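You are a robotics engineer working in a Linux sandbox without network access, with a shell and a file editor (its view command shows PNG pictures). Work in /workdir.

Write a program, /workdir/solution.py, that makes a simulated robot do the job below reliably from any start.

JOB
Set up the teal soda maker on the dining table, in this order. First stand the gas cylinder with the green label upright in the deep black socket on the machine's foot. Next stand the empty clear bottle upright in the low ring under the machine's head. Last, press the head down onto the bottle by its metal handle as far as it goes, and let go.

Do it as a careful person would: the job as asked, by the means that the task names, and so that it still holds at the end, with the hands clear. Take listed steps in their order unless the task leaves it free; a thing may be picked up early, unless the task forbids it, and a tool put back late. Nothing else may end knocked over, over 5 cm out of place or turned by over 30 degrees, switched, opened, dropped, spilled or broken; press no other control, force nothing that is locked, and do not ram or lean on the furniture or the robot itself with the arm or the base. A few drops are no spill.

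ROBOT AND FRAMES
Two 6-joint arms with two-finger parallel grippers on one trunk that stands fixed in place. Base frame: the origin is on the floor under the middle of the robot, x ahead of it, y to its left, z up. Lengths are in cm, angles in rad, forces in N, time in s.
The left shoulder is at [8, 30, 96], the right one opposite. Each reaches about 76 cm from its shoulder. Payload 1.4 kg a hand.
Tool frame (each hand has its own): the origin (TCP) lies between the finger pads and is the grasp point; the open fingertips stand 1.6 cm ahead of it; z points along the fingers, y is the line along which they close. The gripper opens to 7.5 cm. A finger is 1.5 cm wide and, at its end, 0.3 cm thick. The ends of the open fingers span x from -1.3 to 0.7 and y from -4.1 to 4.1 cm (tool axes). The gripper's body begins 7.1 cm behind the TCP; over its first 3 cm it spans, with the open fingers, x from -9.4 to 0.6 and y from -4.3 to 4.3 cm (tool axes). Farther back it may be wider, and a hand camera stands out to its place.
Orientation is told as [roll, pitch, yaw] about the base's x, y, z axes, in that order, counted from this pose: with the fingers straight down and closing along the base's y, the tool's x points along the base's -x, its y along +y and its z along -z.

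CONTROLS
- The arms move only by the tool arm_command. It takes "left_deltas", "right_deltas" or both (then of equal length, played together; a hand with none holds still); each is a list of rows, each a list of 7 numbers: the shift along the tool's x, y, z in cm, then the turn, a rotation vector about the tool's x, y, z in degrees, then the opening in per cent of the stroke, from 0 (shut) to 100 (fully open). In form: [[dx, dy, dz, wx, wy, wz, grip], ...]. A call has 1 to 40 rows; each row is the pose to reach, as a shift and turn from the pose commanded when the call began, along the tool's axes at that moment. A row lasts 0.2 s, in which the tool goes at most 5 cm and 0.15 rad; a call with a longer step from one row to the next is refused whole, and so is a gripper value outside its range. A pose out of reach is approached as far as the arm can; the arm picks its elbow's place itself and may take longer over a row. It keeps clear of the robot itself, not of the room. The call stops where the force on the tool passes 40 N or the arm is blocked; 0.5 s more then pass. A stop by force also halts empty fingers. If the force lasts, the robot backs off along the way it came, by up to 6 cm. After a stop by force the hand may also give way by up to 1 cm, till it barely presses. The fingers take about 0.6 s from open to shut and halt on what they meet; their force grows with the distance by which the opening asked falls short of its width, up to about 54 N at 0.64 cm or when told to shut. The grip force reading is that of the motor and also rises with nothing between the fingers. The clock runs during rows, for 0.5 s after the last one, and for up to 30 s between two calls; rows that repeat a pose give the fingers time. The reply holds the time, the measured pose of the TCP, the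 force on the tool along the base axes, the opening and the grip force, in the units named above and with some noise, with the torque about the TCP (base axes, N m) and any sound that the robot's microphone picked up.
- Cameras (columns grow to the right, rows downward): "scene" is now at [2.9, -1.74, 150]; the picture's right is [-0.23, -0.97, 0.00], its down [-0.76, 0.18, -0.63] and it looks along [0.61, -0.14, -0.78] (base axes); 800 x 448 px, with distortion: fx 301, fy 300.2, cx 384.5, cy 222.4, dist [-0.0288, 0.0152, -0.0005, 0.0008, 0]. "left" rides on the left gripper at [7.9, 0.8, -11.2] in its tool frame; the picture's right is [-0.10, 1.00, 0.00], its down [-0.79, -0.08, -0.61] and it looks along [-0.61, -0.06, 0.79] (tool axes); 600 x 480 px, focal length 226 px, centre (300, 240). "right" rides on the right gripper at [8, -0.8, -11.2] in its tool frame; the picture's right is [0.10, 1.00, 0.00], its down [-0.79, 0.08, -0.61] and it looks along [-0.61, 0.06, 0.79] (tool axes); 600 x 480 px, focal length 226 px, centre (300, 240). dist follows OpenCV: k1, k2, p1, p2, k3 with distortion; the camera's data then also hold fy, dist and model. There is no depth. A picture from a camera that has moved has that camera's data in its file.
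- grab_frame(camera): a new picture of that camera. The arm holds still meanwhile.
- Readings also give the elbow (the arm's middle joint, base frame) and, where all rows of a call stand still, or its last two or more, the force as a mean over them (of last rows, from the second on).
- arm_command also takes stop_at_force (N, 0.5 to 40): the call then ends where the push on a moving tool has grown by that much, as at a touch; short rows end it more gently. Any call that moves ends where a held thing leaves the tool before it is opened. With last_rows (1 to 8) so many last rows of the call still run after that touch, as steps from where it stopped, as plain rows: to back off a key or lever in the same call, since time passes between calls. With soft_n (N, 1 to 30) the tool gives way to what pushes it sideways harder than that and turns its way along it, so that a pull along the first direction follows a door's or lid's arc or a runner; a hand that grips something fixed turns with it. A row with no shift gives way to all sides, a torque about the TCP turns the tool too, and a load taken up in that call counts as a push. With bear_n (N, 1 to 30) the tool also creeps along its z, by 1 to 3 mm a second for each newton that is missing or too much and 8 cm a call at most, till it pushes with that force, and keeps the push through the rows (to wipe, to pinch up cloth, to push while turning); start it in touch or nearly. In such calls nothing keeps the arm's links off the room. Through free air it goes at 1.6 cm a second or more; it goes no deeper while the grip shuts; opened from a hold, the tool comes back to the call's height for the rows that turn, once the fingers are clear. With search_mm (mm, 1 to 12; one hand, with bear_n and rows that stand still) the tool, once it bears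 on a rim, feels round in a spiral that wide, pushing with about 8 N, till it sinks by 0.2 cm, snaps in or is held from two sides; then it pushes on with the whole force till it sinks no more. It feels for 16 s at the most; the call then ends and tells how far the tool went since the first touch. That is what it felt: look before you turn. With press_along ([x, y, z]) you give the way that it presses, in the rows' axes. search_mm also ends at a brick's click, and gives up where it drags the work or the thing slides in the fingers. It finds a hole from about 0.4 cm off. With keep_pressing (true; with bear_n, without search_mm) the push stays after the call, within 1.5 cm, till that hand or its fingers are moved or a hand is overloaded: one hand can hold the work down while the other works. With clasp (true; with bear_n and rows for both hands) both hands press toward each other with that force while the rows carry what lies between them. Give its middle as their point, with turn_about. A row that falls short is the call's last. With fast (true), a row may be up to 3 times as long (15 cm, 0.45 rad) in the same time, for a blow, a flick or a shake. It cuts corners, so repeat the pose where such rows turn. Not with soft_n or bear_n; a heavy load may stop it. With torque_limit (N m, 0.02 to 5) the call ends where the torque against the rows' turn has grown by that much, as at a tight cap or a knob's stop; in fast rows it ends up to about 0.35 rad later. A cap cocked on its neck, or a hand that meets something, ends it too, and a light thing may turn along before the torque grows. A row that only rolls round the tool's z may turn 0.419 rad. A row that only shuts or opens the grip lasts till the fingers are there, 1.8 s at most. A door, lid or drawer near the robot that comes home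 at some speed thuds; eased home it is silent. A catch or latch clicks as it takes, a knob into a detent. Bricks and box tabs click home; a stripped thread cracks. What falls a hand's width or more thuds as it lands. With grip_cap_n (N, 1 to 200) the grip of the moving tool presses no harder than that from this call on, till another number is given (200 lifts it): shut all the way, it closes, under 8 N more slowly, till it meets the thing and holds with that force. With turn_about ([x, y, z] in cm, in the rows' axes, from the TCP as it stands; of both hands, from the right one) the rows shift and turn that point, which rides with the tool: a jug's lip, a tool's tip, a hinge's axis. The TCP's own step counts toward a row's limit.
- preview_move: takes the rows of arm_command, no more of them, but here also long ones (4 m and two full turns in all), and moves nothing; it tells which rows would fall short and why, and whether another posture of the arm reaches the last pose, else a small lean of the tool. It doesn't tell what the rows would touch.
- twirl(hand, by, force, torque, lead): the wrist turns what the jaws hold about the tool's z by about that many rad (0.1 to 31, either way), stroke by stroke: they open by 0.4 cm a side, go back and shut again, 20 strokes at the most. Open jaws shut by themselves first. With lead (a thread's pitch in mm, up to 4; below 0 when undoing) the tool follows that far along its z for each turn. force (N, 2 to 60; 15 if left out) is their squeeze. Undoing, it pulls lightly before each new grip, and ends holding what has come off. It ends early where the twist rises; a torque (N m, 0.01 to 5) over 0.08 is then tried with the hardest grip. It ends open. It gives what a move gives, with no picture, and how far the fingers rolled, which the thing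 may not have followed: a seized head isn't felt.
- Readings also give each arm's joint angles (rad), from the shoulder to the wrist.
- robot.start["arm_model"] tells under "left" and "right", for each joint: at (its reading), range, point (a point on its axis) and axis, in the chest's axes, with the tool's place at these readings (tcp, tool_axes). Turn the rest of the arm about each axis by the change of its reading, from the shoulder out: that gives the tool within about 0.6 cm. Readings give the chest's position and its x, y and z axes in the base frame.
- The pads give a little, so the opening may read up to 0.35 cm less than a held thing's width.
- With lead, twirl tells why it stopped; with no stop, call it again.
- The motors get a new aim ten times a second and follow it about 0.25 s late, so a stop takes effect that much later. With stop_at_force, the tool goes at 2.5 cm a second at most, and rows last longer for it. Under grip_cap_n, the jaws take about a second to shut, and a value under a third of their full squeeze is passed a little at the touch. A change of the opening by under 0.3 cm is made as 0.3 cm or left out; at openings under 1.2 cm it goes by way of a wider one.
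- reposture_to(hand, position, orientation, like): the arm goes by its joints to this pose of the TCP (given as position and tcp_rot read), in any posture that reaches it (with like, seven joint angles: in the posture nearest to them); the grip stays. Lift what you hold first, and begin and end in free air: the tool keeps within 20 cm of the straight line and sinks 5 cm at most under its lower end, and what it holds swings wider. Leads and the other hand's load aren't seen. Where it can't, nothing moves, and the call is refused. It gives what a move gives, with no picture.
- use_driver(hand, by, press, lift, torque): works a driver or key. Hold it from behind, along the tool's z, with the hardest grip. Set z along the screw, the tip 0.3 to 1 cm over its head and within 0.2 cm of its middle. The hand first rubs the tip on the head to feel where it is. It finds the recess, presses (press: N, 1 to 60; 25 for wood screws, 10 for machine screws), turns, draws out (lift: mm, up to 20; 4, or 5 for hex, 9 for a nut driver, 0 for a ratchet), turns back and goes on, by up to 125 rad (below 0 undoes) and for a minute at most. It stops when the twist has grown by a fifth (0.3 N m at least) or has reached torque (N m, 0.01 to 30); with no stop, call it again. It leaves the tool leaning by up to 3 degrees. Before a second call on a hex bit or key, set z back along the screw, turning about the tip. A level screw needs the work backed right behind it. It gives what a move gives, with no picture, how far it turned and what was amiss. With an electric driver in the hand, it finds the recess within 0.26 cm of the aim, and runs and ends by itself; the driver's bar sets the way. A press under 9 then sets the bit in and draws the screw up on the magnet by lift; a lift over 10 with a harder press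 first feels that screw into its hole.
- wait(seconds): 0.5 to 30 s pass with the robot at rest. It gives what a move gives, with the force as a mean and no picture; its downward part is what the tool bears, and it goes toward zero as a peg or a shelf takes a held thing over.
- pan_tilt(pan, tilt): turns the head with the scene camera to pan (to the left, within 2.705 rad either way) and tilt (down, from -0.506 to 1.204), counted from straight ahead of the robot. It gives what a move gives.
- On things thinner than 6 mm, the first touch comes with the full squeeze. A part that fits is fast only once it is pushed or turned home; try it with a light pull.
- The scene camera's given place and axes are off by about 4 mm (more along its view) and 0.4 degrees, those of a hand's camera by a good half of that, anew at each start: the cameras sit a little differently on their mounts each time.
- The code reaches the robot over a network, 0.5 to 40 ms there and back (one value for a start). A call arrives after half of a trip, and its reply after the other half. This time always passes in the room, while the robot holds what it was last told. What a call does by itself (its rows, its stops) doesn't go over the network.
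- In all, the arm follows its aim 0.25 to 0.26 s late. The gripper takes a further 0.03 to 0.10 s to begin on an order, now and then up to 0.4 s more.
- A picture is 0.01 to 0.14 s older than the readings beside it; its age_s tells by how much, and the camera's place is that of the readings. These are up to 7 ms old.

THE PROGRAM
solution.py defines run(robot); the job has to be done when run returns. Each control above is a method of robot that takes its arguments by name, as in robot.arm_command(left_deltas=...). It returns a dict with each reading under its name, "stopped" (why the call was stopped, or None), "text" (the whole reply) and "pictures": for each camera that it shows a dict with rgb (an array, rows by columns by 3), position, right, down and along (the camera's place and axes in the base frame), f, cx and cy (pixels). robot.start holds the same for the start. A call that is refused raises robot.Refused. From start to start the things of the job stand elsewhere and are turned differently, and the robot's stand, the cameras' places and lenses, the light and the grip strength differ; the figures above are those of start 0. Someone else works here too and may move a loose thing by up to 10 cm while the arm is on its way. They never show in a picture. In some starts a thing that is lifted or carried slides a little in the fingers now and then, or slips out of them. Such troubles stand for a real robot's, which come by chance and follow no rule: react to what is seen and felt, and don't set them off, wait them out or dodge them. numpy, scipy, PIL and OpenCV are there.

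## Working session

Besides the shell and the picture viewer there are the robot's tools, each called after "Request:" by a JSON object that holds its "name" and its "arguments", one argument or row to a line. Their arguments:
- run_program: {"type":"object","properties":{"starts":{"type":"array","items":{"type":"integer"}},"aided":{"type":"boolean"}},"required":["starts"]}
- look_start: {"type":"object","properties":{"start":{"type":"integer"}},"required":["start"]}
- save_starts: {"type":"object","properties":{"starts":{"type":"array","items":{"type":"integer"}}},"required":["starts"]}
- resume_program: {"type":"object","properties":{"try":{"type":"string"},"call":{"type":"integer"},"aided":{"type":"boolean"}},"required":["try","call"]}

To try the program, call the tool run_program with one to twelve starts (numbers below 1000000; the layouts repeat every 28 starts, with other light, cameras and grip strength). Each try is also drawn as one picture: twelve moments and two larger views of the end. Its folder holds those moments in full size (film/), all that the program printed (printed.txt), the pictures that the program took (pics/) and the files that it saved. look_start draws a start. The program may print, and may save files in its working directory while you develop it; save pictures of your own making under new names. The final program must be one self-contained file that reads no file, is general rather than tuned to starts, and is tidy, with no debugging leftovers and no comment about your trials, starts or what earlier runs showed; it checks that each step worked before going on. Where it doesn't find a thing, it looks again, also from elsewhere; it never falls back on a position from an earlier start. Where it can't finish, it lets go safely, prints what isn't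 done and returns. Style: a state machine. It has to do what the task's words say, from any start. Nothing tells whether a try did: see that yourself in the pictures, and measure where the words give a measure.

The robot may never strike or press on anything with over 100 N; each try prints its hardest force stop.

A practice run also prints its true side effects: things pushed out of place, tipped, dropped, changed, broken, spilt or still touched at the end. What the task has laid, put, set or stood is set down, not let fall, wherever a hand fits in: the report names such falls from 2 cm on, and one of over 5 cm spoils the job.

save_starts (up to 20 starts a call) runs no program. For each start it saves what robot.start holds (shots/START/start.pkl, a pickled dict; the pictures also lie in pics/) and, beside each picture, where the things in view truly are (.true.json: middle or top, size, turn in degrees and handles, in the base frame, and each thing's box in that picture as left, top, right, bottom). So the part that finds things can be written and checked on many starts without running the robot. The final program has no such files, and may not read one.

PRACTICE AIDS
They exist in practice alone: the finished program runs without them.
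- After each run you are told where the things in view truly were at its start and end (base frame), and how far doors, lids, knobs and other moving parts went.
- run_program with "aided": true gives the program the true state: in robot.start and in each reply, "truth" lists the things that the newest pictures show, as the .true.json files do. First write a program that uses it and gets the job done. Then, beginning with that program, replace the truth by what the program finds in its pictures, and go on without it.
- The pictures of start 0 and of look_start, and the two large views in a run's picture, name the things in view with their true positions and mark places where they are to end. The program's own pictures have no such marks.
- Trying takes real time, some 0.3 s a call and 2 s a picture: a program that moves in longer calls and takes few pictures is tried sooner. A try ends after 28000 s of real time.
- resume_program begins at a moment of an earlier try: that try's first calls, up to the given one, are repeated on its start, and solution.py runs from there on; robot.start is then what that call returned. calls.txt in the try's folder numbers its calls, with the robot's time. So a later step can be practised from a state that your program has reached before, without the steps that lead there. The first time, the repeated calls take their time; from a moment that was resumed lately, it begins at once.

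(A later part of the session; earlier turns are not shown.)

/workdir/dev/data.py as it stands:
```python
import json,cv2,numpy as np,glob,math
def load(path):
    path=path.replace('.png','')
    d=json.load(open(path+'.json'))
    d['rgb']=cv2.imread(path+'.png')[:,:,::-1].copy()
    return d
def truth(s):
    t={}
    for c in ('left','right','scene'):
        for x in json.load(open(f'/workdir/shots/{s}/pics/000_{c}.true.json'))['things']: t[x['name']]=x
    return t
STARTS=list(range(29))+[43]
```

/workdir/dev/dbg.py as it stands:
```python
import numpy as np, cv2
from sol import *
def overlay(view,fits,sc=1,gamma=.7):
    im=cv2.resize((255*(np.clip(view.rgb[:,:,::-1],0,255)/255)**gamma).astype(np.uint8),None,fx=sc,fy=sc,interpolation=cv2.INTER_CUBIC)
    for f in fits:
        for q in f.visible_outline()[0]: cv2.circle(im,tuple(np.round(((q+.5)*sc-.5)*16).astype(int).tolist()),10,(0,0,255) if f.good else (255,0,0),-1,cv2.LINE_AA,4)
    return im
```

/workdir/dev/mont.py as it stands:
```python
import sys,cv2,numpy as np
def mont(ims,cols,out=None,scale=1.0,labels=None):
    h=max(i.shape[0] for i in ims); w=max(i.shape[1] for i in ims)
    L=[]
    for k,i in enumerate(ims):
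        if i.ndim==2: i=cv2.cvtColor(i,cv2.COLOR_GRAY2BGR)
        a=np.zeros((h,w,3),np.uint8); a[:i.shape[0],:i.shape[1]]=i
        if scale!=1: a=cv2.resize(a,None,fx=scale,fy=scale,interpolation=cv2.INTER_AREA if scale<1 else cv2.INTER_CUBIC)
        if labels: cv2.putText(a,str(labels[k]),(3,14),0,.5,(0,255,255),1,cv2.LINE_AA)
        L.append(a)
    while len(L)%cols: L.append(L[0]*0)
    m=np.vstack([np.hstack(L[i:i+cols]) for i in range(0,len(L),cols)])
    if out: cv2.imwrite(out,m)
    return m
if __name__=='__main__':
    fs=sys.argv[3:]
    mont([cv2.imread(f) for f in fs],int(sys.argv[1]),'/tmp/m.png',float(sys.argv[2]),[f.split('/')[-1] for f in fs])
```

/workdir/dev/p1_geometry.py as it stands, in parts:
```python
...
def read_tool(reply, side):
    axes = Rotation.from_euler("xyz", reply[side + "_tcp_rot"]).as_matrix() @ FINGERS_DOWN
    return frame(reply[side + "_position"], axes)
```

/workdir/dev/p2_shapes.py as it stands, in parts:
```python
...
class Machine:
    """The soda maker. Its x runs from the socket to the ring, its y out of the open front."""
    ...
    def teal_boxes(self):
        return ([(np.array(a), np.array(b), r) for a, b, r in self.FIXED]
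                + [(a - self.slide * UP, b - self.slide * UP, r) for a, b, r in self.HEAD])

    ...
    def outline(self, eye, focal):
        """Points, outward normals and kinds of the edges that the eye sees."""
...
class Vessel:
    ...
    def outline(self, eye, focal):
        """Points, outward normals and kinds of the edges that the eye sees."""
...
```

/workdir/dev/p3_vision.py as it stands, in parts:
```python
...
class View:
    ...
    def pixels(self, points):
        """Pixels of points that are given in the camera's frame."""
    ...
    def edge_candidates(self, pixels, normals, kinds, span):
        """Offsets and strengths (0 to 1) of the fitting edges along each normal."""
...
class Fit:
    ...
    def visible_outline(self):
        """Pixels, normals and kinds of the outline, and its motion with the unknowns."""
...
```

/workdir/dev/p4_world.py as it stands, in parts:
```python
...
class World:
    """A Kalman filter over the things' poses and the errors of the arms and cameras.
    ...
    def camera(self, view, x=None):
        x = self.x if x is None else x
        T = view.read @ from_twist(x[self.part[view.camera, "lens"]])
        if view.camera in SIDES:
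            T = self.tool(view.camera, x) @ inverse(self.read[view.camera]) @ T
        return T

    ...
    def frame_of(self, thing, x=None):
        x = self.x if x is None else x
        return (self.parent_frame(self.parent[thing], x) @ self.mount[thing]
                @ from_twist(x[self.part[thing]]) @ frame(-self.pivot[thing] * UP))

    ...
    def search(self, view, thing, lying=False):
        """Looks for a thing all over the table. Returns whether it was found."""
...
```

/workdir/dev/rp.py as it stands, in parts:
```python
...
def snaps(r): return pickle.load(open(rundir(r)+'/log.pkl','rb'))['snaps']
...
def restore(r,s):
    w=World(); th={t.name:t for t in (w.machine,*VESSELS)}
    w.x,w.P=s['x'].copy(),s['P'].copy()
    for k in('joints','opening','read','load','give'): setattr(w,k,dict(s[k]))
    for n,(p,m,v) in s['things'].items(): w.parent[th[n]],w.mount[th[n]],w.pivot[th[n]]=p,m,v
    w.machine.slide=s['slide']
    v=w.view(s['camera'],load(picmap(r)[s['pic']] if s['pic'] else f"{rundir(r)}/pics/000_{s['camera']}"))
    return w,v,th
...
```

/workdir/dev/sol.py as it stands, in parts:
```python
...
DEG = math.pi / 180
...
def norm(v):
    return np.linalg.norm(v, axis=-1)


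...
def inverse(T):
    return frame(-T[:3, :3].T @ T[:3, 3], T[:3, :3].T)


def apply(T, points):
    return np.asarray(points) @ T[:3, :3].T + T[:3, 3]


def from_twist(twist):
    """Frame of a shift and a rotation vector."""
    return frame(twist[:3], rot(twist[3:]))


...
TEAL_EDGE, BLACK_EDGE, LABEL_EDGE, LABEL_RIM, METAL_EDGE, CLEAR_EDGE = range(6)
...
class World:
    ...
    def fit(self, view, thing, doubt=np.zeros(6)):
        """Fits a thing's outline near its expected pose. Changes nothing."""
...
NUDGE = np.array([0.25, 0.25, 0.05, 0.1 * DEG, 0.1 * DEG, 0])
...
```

View /tmp/m.png

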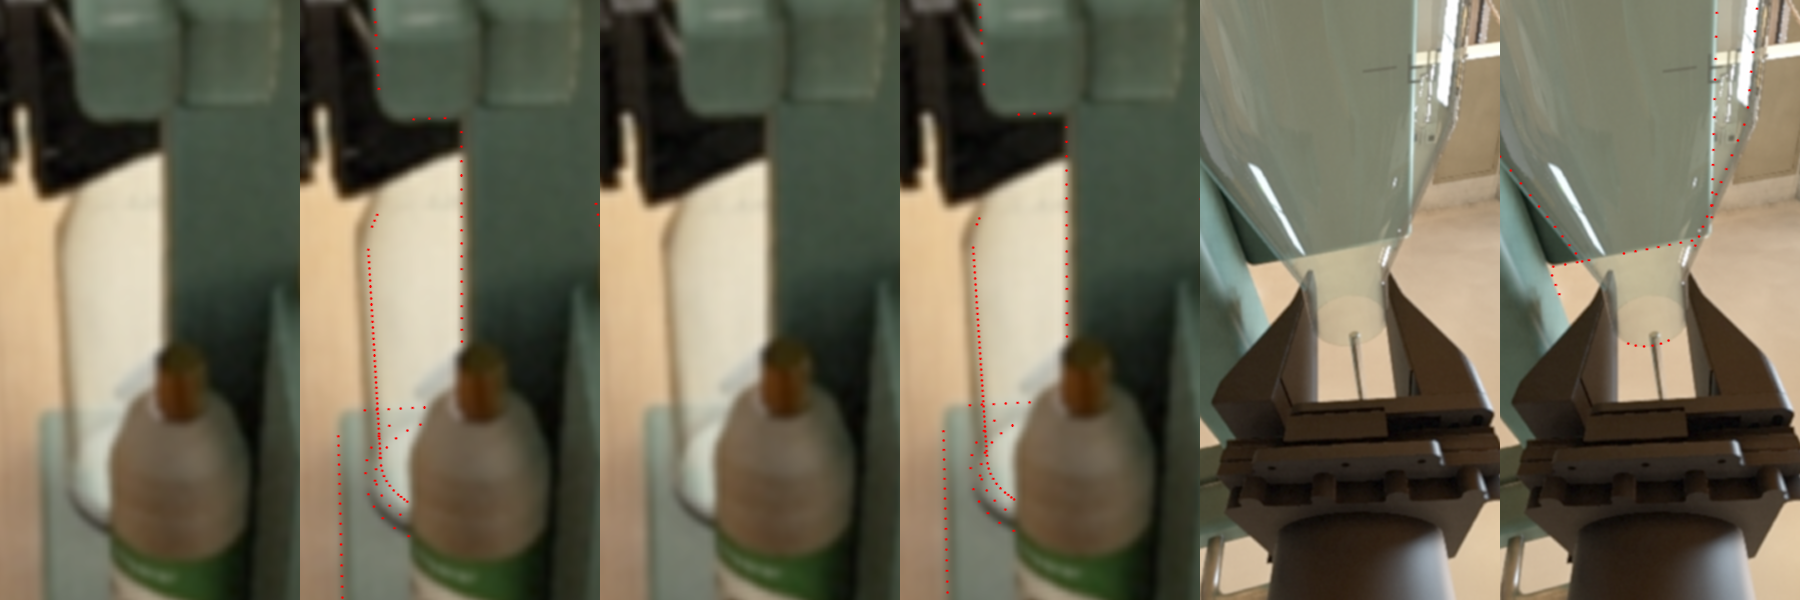

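```bash
cd /workdir/dev; cat > er.py <<'EOF'
# estimation errors of held vessels: python3 er.py run-prefix...
import sys,glob,re
for d in sorted(sum((glob.glob(f'/workdir/runs/{a}*') for a in sys.argv[2:]),[])):
    out=[];st='';n=0
    for l in open(d+'/log.txt'):
        w=l.split()
        if l.startswith('=='): 
            st=w[1];n=0
            if st=='lift': out.append('|')
        m=re.search(r'ERR \[(.*?)\]',l)
        if m and 'grip' in l and w[0]=='fit' and w[5]==sys.argv[1] and n<3:
            n+=st=='set_down'
            out.append(w[4][0]+':'+','.join('%d'%round(10*float(x)) for x in m.group(1).split()))
    print(d.split('/')[-1],[p for p in ' '.join(out).split('|') if p.strip()][-1:])
EOF
python3 er.py bot 007 008;  python3 er.py gas 007 008; grep -h '== approach' ../runs/008*/log.txt | awk '{printf "%s %s %s; ", $7,$8,($8=="gas"?$11:$10)}'
```

```text
007_start0 [' l:1,2,3 l:5,-4,2 l:2,-1,4 s:2,2,4 s:1,0,3 l:1,0,2']
008_start1 [' l:-1,2,-1 l:1,3,-2 l:0,-2,1 s:1,1,4 s:0,1,3 l:2,0,2']
008_start2 [' l:8,-6,2 l:4,-4,2 l:4,-2,2 l:6,-2,5 l:6,-3,5 ']
008_start3 [' l:3,-1,2 l:4,-4,2 l:9,-1,2 s:13,2,4 s:12,2,4 l:8,2,2']
008_start4 [' l:3,-1,0 l:2,0,-1 l:1,-2,1 s:1,0,1 s:1,1,1 l:1,0,1']
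008_start5 [' l:3,-1,1 l:2,0,0 l:0,-5,1 s:2,-5,6 s:2,-5,5 l:2,-4,3']
008_start6 [' l:0,2,1 l:0,-1,4 l:0,-3,8 s:-1,-7,3 s:0,-8,1 l:-1,-7,7']
008_start7 [' l:2,0,5 l:0,-1,5 l:1,0,5 s:0,1,6 s:1,2,6 l:0,0,3']
008_start8 [' l:0,-6,1 ']
007_start0 [' r:4,-1,8 r:2,-1,3 r:1,3,4 r:0,0,4 r:-1,0,4 ']
008_start1 [' r:3,-1,7 r:0,-1,-1 r:1,0,1 r:1,-4,-1 l:0,-2,0 l:0,-1,0 r:-1,-1,-1 ']
008_start2 [' r:0,0,6 r:-1,-1,4 r:-1,-4,5 r:-3,-4,3 l:-3,2,2 l:-4,3,3 r:-3,2,-1']
008_start3 [' r:0,-4,5 r:1,-4,4 r:-2,-4,4 r:-3,-5,4 l:-2,0,2 l:-2,0,2 r:-2,1,-1 ']
008_start4 [' r:0,-2,6 r:2,-1,2 r:0,-1,3 r:-1,-1,2 l:-1,0,1 l:-1,0,1 r:-2,0,0 ']
008_start5 [' r:3,-3,8 r:1,-3,-1 r:-1,-4,-3 r:-2,-7,-4 l:1,-4,-2 l:0,-4,-1 r:0,-2,-3 ']
008_start6 [' r:2,1,7 r:0,-2,1 r:-1,-3,2 r:1,-2,0 l:-1,0,1 l:-1,0,1 r:0,-1,0 ']
008_start7 [' r:4,2,10 r:-1,-1,0 r:-1,0,0 r:-2,-3,-1 l:0,-1,0 l:-1,0,1 r:0,1,-2 ']
008_start8 [' r:2,-2,5 r:2,-1,0 r:0,-1,0 r:0,-2,0 l:0,-1,0 l:0,0,0 r:-1,1,1 ']
left bottle 15; right gas 15; left bottle 8; left bottle 15; right gas 15; left bottle 15; right gas 15; left bottle 8; left bottle 15; right gas 22; left bottle 8; left bottle 15; right gas 15; left bottle 8; left bottle 8; left bottle 15; right gas 15; left bottle 0; left bottle 0; left bottle 15; right gas 15; left bottle 8; left bottle 15; right gas 15; left bottle 8; 
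```

```bash
cd /workdir/dev; grep '== ' ../runs/008_start3/log.txt | tail -9 | head -4 | cut -c1-50; ./lg 008_start3 130 175 | cut -c1-150
```

```text
== lift call 134 t 158.2
== carry call 138 t 162.7
== set_down call 153 t 177.2
== let_go call 216 t 225.8
 m 130 l 5 [49.5 21.4 101.3] err [-0.04 -0.03 0.01] b0.0 w 7.49 Fz 1.0 T [-7.8 20.6 0.] 0
 fit 0.83/73 d0.8 131 left mac [57.58 1.03 76.34] -0.2
 fit 0.50/69 d0.7 131 left bot table [-7.49 20.5 0.05] tilt [-0.03 0.19] ERR [0.3 -0.06 0.05] tt 0
 m 132 l 1 [49.6 21.4 101.2] err [0.07 -0.09 -0.15] b0.0 w 7.49 Fz -3.1 T [-7.8 20.6 0.] 0
 m 133 l 4 [49.6 21.4 101.4] err [0.07 -0.1 0.04] b0.0 w 3.7 Fz -0.3 T [-7.8 20.7 0.] 0
 m 134 l 3 [49.6 21.4 101.4] err [0.07 -0.1 0.03] b0.0 w 3.7 Fz 0.2 T [-7.8 20.7 0.] 0
== lift call 134 t 158.2
 m 135 l 8 [49.6 21.3 101.7] err [0.15 -0.14 0.34] b1.2 w 3.7 Fz -1.7 T [-7.6 20.6 0.2] 1
 m 136 l 5 [49.7 21.6 105.2] err [0.18 0.11 0.46] b1.3 w 3.7 Fz -3.6 T [-7.6 20.6 3.7] 1
 m 137 l 1 [49.6 21.4 104.9] err [0.04 -0.12 0.16] b1.3 w 3.7 Fz 1.3 T [-7.8 20.6 3.4] 0
 fit 0.73/104 d0.6 138 left mac [57.57 1.03 76.34] -0.2
 fit 0.56/42 d1.2 138 left bot left [-7.39 20.5 3.6] tilt [-0.36 0.1] grip [0.13 -0.02 23.16] ERR [0.33 -0.08 0.2] tt 0
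== carry call 138 t 162.7
 fit 0.55/301 d0.7 139 scene mac [57.63 1.05 76.34] -0.2
 BAD 0.29/158 d0.7 139 scene gas table [-8.25 -0.21 2.22] tilt [0.02 0.06] ERR [-0.04 -0.09 0.02] tt 0
 m 140 l 1 [49.4 21.5 104.4] err [-0.11 -0.02 -0.27] b1.3 w 3.7 Fz -1.9 T [-8.1 20.6 3.] 1
 m 141 l 5 [52.9 17.6 105.2] err [0.26 0.33 0.47] b1.3 w 3.7 Fz -1.9 T [-4.5 16.8 3.8] 1
 m 142 l 5 [55.6 13.1 104.9] err [-0.06 0.03 0.33] b1.3 w 3.7 Fz 0.3 T [-1.9 12.7 3.7] 0
 m 143 l 4 [58.4 9.3 104.5] err [-0.03 0.1 0.05] b1.3 w 3.7 Fz -1.7 T [0.8 9.2 3.4] 0
 fit 0.36/66 d0.9 144 left mac [57.63 1.06 76.33] -0.2
 fit 0.45/42 d0.4 144 left bot left [1.25 8.72 3.61] tilt [-0.23 0.15] grip [0.09 -0.02 23.14] ERR [0.4 -0.45 0.21] tt 0
 m 145 l 1 [58.5 9.2 104.4] err [0.05 0.04 0.06] b1.3 w 3.7 Fz -1.5 T [0.9 9.1 3.2] 0
 m 146 l 3 [59.5 7.8 104.3] err [-0.01 -0.01 0.05] b1.3 w 3.7 Fz -2.7 T [1.8 7.7 3.2] 0
 m 147 l 3 [60.4 6.4 104.3] err [-0.06 -0. 0.12] b1.3 w 3.7 Fz -1.1 T [2.8 6.4 3.2] 1
 m 148 l 3 [61.6 5. 104.2] err [0.05 0.09 0.11] b1.3 w 3.7 Fz -1.8 T [3.8 5.2 3.2] 1
 m 149 l 3 [62.6 3.5 104.] err [0.01 -0.06 -0.05] b1.3 w 3.7 Fz -1.6 T [4.8 3.6 3.1] 1
 m 150 l 3 [63.6 2.2 104.] err [0.02 0.1 0.03] b1.3 w 3.7 Fz -3.6 T [5.8 2.5 3.1] 1
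 m 151 l 2 [64.2 1.1 103.9] err [-0.03 -0.05 0.06] b1.3 w 3.7 Fz -1.9 T [6.4 1.5 3.] 1
 m 152 l 2 [65. 0.2 104.] err [-0.05 0.03 0.17] b1.3 w 3.7 Fz -3.7 T [6.3 0.2 3.] 1
 fit 0.40/42 d2.3 153 left mac [57.65 1.05 76.36] -0.2
 fit 0.37/42 d0.3 153 left bot left [7.25 0.12 3.25] tilt [-0.29 0.11] grip [0.11 -0.02 23.13] ERR [0.89 -0.06 0.25] tt 1
== set_down call 153 t 177.2
 m 154 l 1 [65.4 0.2 104.1] err [0.03 0.13 -0.04] b1.3 w 3.7 Fz -1.5 T [6.2 0.2 3.] 1
 m 155 l 1 [65.4 -0.1 104.2] err [0.13 -0.16 0.05] b1.3 w 3.7 Fz 0.2 T [6.3 -0.2 2.9] 1
 m 156 l 1 [65.3 -0.1 104.1] err [-0.03 -0.13 -0.01] b1.3 w 3.7 Fz -0.5 T [6.3 -0.2 3.] 1
 m 157 l 1 [65.3 0. 104.2] err [-0.04 -0.05 0.12] b1.3 w 3.7 Fz -0.7 T [6.2 -0. 3.1] 1
 m 158 l 1 [65.4 0. 104.2] err [0.07 -0.05 0.03] b1.3 w 3.7 Fz 0.2 T [6.2 -0.1 3.] 1
 fit 0.51/305 d0.5 159 scene mac [57.66 1.05 76.35] -0.2
 fit 0.56/45 d0.6 159 scene bot left [7.42 0.18 3.43] tilt [0.17 -0.37] grip [0.12 -0.02 23.14] ERR [1.26 0.2 0.42] tt 1
 fit 0.52/168 d2.0 160 right mac [57.69 1.07 76.32] -0.2
 BAD 0.00/7 d0.0 160 right bot left [7.41 0.18 3.42] tilt [0.18 -0.36] grip [0.12 -0.02 23.14] ERR [1.25 0.2 0.42] tt 1
 m 161 l 1 [65.2 -0. 104.2] err [0.01 -0.05 -0.04] b1.3 w 3.7 Fz 0.6 T [6.2 -0.2 3.] 1
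 fit 0.51/307 d0.5 162 scene mac [57.71 1.07 76.32] -0.2
 fit 0.55/44 d0.3 162 scene bot left [7.37 0.03 3.4] tilt [0.06 -0.16] grip [0.12 -0.02 23.14] ERR [1.18 0.2 0.4] tt 1
 fit 0.53/170 d0.7 163 right mac [57.72 1.08 76.3] -0.2
 BAD 0.00/7 d0.0 163 right bot left [7.36 0.03 3.4] tilt [0.06 -0.16] grip [0.12 -0.02 23.14] ERR [1.18 0.2 0.4] tt 1
 m 164 l 1 [65.2 0. 104.] err [-0.07 0.03 -0.21] b1.3 w 3.7 Fz 1.2 T [6.2 -0.3 2.9] 1
 m 165 l 2 [64.8 -0.1 104.] err [-0.36 -0.14 0.42] b1.3 w 3.7 Fz 2.8 T [6.2 -0.3 3.] 1
 m 166 l 2 [64.9 -0.1 104.] err [-0.29 -0.07 0.99] b1.3 w 3.7 Fz 4.1 T [6.2 -0.3 3.] 1
 m 167 l 8 [64.8 -0. 103.8] err [-0.37 -0.02 0.84] b-1.0 w 3.7 Fz 1.9 T [6.1 -0.3 3.] 1
 fit 0.45/40 d0.9 168 left mac [57.74 1.08 76.3] -0.2
 fit 0.41/42 d0.5 168 left bot left [6.97 -0.26 3.17] tilt [-0.15 0.5] grip [0.12 -0.02 23.09] ERR [0.84 0.15 0.17] tt 1
 m 169 l 8 [64.4 -0.2 103.9] err [-0.73 -0.17 0.95] b1.3 w 3.7 Fz 2.3 T [6.1 -0.2 3.] 1
 m 170 l 3 [65. 0. 104.1] err [-0.25 0.03 -0.13] b1.3 w 3.7 Fz -2.6 T [6.2 -0. 3.1] 1
 fit 0.47/46 d1.7 171 left mac [57.75 1.09 76.3] -0.2
 fit 0.41/43 d0.9 171 left bot left [6.82 -0.28 3.33] tilt [0.33 0.35] grip [0.11 -0.02 23.07] ERR [0.69 -0.2 0.23] tt 1
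 m 172 l 1 [64.7 0.2 104.] err [-0.4 -0.2 -0.24] b1.3 w 3.7 Fz 2.2 T [6.1 0.2 3.] 1
 m 173 l 1 [65. 0.5 103.9] err [-0.1 0.05 -0.37] b1.3 w 3.67 Fz -2.4 T [6.2 0.4 3.] 1
 m 174 l 1 [65. 0.5 104.] err [-0.01 0.07 -0.31] b1.3 w 3.67 Fz -0.7 T [6.2 0.3 3.] 1
 m 175 l 1 [65. 0.5 104.] err [-0.02 0.07 -0.22] b1.3 w 3.67 Fz 3.3 T [6.2 0.3 3.] 2
```

```bash
cd /workdir/dev; cat > t9.py <<'EOF'
from rp import *
w=World(); X=[]
for d in sorted(sum((glob.glob(f'/workdir/runs/{a}*') for a in sys.argv[1:]),[])):
    X.append(snaps(d.split('/')[-1])[-1]['x'])
X=np.array(X)
for k,sl in w.part.items():
    if isinstance(k,tuple) or k=='table':
        u=np.array([1,1,1,DEG,DEG,DEG]) if k[1] in('base','tool','lens') else 1 if k[1]=='flex' or k=='table' else DEG
        print(k,(X[:,sl]/u).mean(0),(X[:,sl]/u).std(0))
EOF
python3 t9.py 008
```

```text
('left', 'zero') [-0.19  0.56 -0.58  1.06  0.33 -0.27] [0.36 0.43 0.51 2.14 1.42 2.13]
('left', 'gain') [ 0.08  0.21  0.14 -0.06 -0.08  0.05] [0.14 0.14 0.1  0.04 0.1  0.11]
('left', 'flex') [-0.    0.04  0.02  0.04  0.   -0.  ] [0.   0.04 0.02 0.01 0.   0.  ]
('left', 'play') [-0.01 -0.01 -0.03 -0.06 -0.05  0.06] [0.02 0.01 0.03 0.07 0.07 0.06]
('left', 'base') [ 0.11  0.17 -0.24  0.14 -0.47 -0.  ] [0.71 0.31 0.22 0.11 0.18 0.  ]
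('left', 'tool') [ 0.1   0.04 -0.04 -0.03 -0.19 -0.  ] [0.07 0.1  0.08 0.09 0.09 0.  ]
('left', 'lens') [-0.09 -0.01 -0.05 -0.06 -0.01 -0.02] [0.09 0.02 0.06 0.03 0.04 0.03]
('right', 'zero') [ 0.18  0.73 -0.3   0.56 -0.02  0.31] [0.73 0.4  0.47 1.28 1.73 1.66]
('right', 'gain') [-0.03 -0.01  0.03 -0.11 -0.01  0.17] [0.14 0.12 0.09 0.07 0.06 0.14]
('right', 'flex') [-0.    0.04 -0.   -0.01  0.04 -0.  ] [0.   0.02 0.03 0.04 0.03 0.  ]
('right', 'play') [-0.   -0.01 -0.03  0.09  0.04  0.02] [0.01 0.02 0.03 0.09 0.11 0.16]
('right', 'base') [ 0.12 -0.4   0.28 -0.16 -0.07  0.  ] [0.77 0.22 0.17 0.22 0.13 0.01]
('right', 'tool') [-0.    0.14 -0.09  0.   -0.02 -0.  ] [0.11 0.07 0.05 0.09 0.11 0.  ]
('right', 'lens') [ 0.14  0.03 -0.02 -0.02  0.05  0.03] [0.13 0.02 0.07 0.03 0.04 0.05]
('scene', 'lens') [ 0.07  0.06 -0.04 -0.   -0.2   0.1 ] [0.11 0.11 0.29 0.15 0.13 0.15]
table [0.09] [0.18]
```

```bash
cd /workdir/dev; grep '== set_down' ../runs/008_start4/log.txt | tail -1; cat > ex4.py <<'EOF'

def run(robot):
    np.set_printoptions(precision=2, suppress=True, linewidth=200)
    def show(tag, r):
        T = read_tool(r, 'left')
        t = [t for t in r['truth'] if t['name']=='soda bottle']
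        print(tag, T[:3,3], r['left_contact_force'], r['stopped'], t and (t[0]['centre'], t[0].get('tilt'))); return T
    T = show('start', robot.start)
    def mv(d): show(str(d), robot.arm_command(left_deltas=[[*(k/3*T[:3,:3].T @ d).tolist(),0,0,0,0] for k in (1,2,3)]))
    for k in range(5): mv([0,0,0.5])
    robot.grab_frame(camera='left')
    for k in range(5): mv([-0.5,0.8,0])
    robot.grab_frame(camera='left')
EOF
cat p1_geometry.py ex4.py > ../solution.py
```

```text
== set_down call 153 t 173.3
```

Request:
{"name": "resume_program", "arguments": {
  "try": "008_start4",
  "call": 156,
  "aided": true
}}

```text
start 4: the program ran to its end; ended at 187 s after 12 calls; force stops 0; side effects: soda bottle is still touched; soda head was not taken as far as it goes; picture: runs/011_start4/film.png
truly, at the start (base frame, cm): gas cylinder middle [71.9, -13.0, 88.5], turned -90.0 degrees; gas cylinder bay top [44.8, 1.0, 78.2], turned 180.0 degrees; soda bottle middle [30.7, -7.7, 88.5], turned -19.0 degrees; soda bottle seat top [60.5, 1.0, 78.2], turned 180.0 degrees; soda maker head middle [52.7, 1.8, 118.7], slid to 0.09 (shut 0.0, open 13.1); soda maker middle [53.0, 1.0, 99.7], turned 180.0 degrees; dining chair middle [62.0, -15.0, 42.4], turned 180.0 degrees
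truly, at the end (base frame, cm): gas cylinder middle [44.9, 1.6, 90.7], turned -120.0 degrees; soda bottle middle [59.8, 4.9, 94.4], turned -40.0 degrees; soda maker head middle [52.5, 3.7, 118.7], slid to 0.11 (shut 0.0, open 13.1); soda maker middle [53.0, 3.0, 99.7], turned -170.0 degrees; fizz key middle [60.3, 4.7, 120.9], slid to -0.0 (shut 0.0, open 0.3); ballpoint pen middle [74.2, -2.2, 76.5], turned -42.0 degrees
truly, parts that move: soda maker head slides from 0 (shut) to 131 (open) mm: 0.9 at the start, 0.9 to 1.1 on the way, 1.1 at the end; fizz key slides from 0 (shut) to 3 (open) mm: -0 at the start, -0 to -0 on the way, -0 at the end
start [ 61.13   0.35 101.86] [-2.8, -0.2, -3.2] None ([60.1, 1.0, 91.8], 1)
[0, 0, 0.5] [ 61.13   0.26 102.32] [-0.8, -0.2, -2.7] None ([60.1, 0.9, 92.3], 0)
[0, 0, 0.5] [ 61.1    0.22 102.7 ] [-8.7, 2.2, -4.7] None ([60.1, 1.0, 92.7], 1)
[0, 0, 0.5] [ 61.19   0.27 103.26] [-3.2, 0.5, -3.3] None ([60.2, 0.9, 93.3], 0)
[0, 0, 0.5] [ 61.14   0.31 103.65] [1.2, -1.0, -2.3] None ([60.1, 1.0, 93.6], 1)
[0, 0, 0.5] [ 61.15   0.3  104.24] [-8.2, 1.7, -5.3] None ([60.1, 1.0, 94.2], 1)
[-0.5, 0.8, 0] [ 60.57   0.76 104.22] [14.3, -5.3, 1.3] None ([59.4, 1.2, 94.2], 1)
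[-0.5, 0.8, 0] [ 60.4    1.26 104.24] [18.4, -7.6, 0.4] None ([59.5, 1.7, 94.2], 1)
[-0.5, 0.8, 0] [ 60.59   2.01 104.18] [10.3, -5.3, -0.4] None ([60.0, 2.5, 94.2], 2)
[-0.5, 0.8, 0] [ 60.44   3.24 104.26] [10.1, -4.6, -1.0] None ([59.9, 3.8, 94.3], 3)
[-0.5, 0.8, 0] [ 60.18   4.27 104.38] [13.5, -4.8, 0.7] None ([59.8, 4.9, 94.4], 3)
```

```bash
cd /workdir/dev; cat > t10.py <<'EOF'
from rp import *
ims=[]
for r in ('008_start4','008_start1','008_start7'):
    S=snaps(r); seen=set(); n=0
    for s in S[::-1]:
        if s['pic'] in seen or s['camera']!='left' or not s['pic']: continue
        seen.add(s['pic']); w,v,th=restore(r,s)
        if w.machine.slide: continue
        C=inverse(w.camera(v))@w.frame_of(w.machine); p=apply(C,[7.5,0,29.1]); c=v.pixels(p).astype(int)
        if not(30<c[0]<570 and 30<c[1]<450) or norm(p)>30 or n>=4 or not v.usable[c[1],c[0]]: continue
        n+=1;k=5; im=overlay(v,[],k)
        for z in(27.2,29.1,31.1): cv2.circle(im,tuple(((v.pixels(apply(C,[7.5,0,z]))+.5)*k).astype(int).tolist()),2,(0,0,255),-1)
        ims.append(im[(c[1]-30)*k:(c[1]+30)*k,(c[0]-25)*k:(c[0]+25)*k]); print(r,s['pic'],s['state'],'px/cm',round(226/p[2],1),inverse(C)[:3,3])
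mont(ims,6,'/tmp/m.png')
EOF
python3 t10.py
```

```text
008_start4 173 set_down px/cm 14.7 [ 6.08 12.05 19.2 ]
008_start4 153 carry px/cm 15.4 [ 6.38 11.95 20.42]
008_start4 144 carry px/cm 9.3 [-5.53 18.8  20.12]
008_start1 185 set_down px/cm 14.5 [ 6.92 12.18 19.15]
008_start1 164 carry px/cm 15.0 [ 6.93 12.35 20.43]
008_start7 230 set_down px/cm 14.7 [ 6.32 11.79 18.89]
008_start7 209 carry px/cm 14.6 [ 6.42 12.17 19.44]
```

View /tmp/m.png

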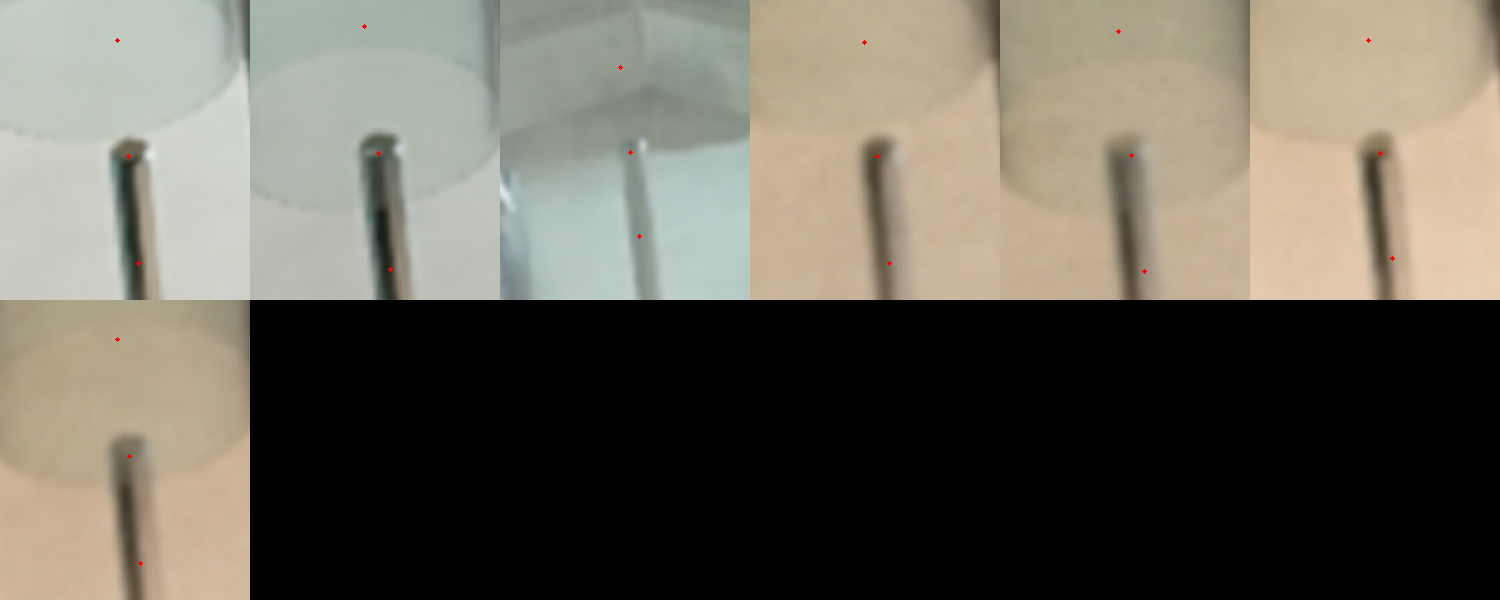

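```bash
cd /workdir/dev; cat > ba2.py <<'EOF'
# bundle refinement of the machine's boxes from run pictures (each picture has a free pose)
from rp import *
import scipy.linalg as sl
mach=Machine(); NB=len(mach.teal_boxes()); NP=7*NB
A=np.zeros((NP,NP)); b=np.zeros(NP); n=0; ss=[]
for d in sorted(sum((glob.glob(f'/workdir/runs/{a}*') for a in sys.argv[1:]),[])):
    r=d.split('/')[-1]; cnt={}
    for s in snaps(r):
        key=s['camera'],s['state']
        if s['thing']!='machine' or not s['good'] or s['count']<70 or s['slide']: continue
        cnt[key]=cnt.get(key,0)+1
        if cnt[key]>(1 if s['camera']=='scene' else 3 if s['state']=='set_down' else 8): continue
        w,v,th=restore(r,s); f=w.fit(v,w.machine,NUDGE)
        px,nr,kinds,mo=f.visible_outline()
        off,st=v.edge_candidates(px,nr,kinds,5); wd=1.0+0.08*mo[:,7]
        m=st*np.exp(-.5*(off/wd[:,None])**2); k=m.argmax(1); off=off[np.arange(len(k)),k]; W=m.max(1)/wd**2
        T=f.expected@from_twist(f.twist[:6]); P,N,K=w.machine.outline(inverse(T)[:3,3],v.focal[0]); allpx=v.pixels(apply(T,P))
        idx=[norm(allpx-p).argmin() for p in px]; P,N,K=P[idx],N[idx],K[idx]
        G=np.zeros((len(P),NP))
        ds=np.array([abs(norm(np.maximum(np.maximum(lo+rr-P,P-hi+rr),0))-rr) for lo,hi,rr in mach.teal_boxes()])
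        for i in range(len(P)):
            if K[i]!=TEAL_EDGE: continue
            j=7*ds[:,i].argmin(); G[i,j:j+3]=np.minimum(N[i],0); G[i,j+3:j+6]=np.maximum(N[i],0); G[i,j+6]=1-abs(N[i]).sum()
        G*=mo[:,7:8]
        S=np.diag(1/np.array([1,1,1,.03,.03,.03,.35,.04])**2)
        H=(mo.T*W)@mo+S; C=(mo.T*W)@G
        A+=(G.T*W)@G-C.T@np.linalg.solve(H,C); b+=(G.T*W)@off-C.T@np.linalg.solve(H,(mo.T*W)@off); n+=1
pr=np.full(NP,1/0.15**2); pr[5]=1e6
Ci=np.linalg.inv(A+np.diag(pr)); x=Ci@b; print(n)
for (lo,hi,rr),dx,sg in zip(mach.teal_boxes(),x.reshape(-1,7),np.sqrt(np.diag(Ci)).reshape(-1,7)): print(np.r_[lo,hi,rr]+dx,dx,sg.max().round(2))
EOF
time python3 ba2.py 007 008
```

```text
179
[-13.52  -6.45   0.53  13.48   6.62   2.2    0.76] [ 0.03  0.1   0.18 -0.07  0.07  0.   -0.16] 0.09
[-2.87 -6.06  1.01  1.99 -0.07 47.51  0.81] [ 0.08 -0.01  0.01  0.02 -0.02  0.01 -0.04] 0.08
[-12.75  -6.08   1.05  12.39  -4.52  26.39   0.74] [-0.02 -0.03  0.05  0.06  0.05 -0.03  0.14] 0.08
[-11.41   0.29  40.91  11.03   3.26  44.72   0.67] [ 0.01  0.09  0.01  0.09 -0.02  0.07  0.12] 0.11
[-10.82  -2.87  40.95  10.06   1.2   44.69   0.44] [ 0.05  0.03  0.05  0.19  0.    0.04 -0.11] 0.15
real	0m24.359s
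user	0m24.252s
sys	0m0.162s
```

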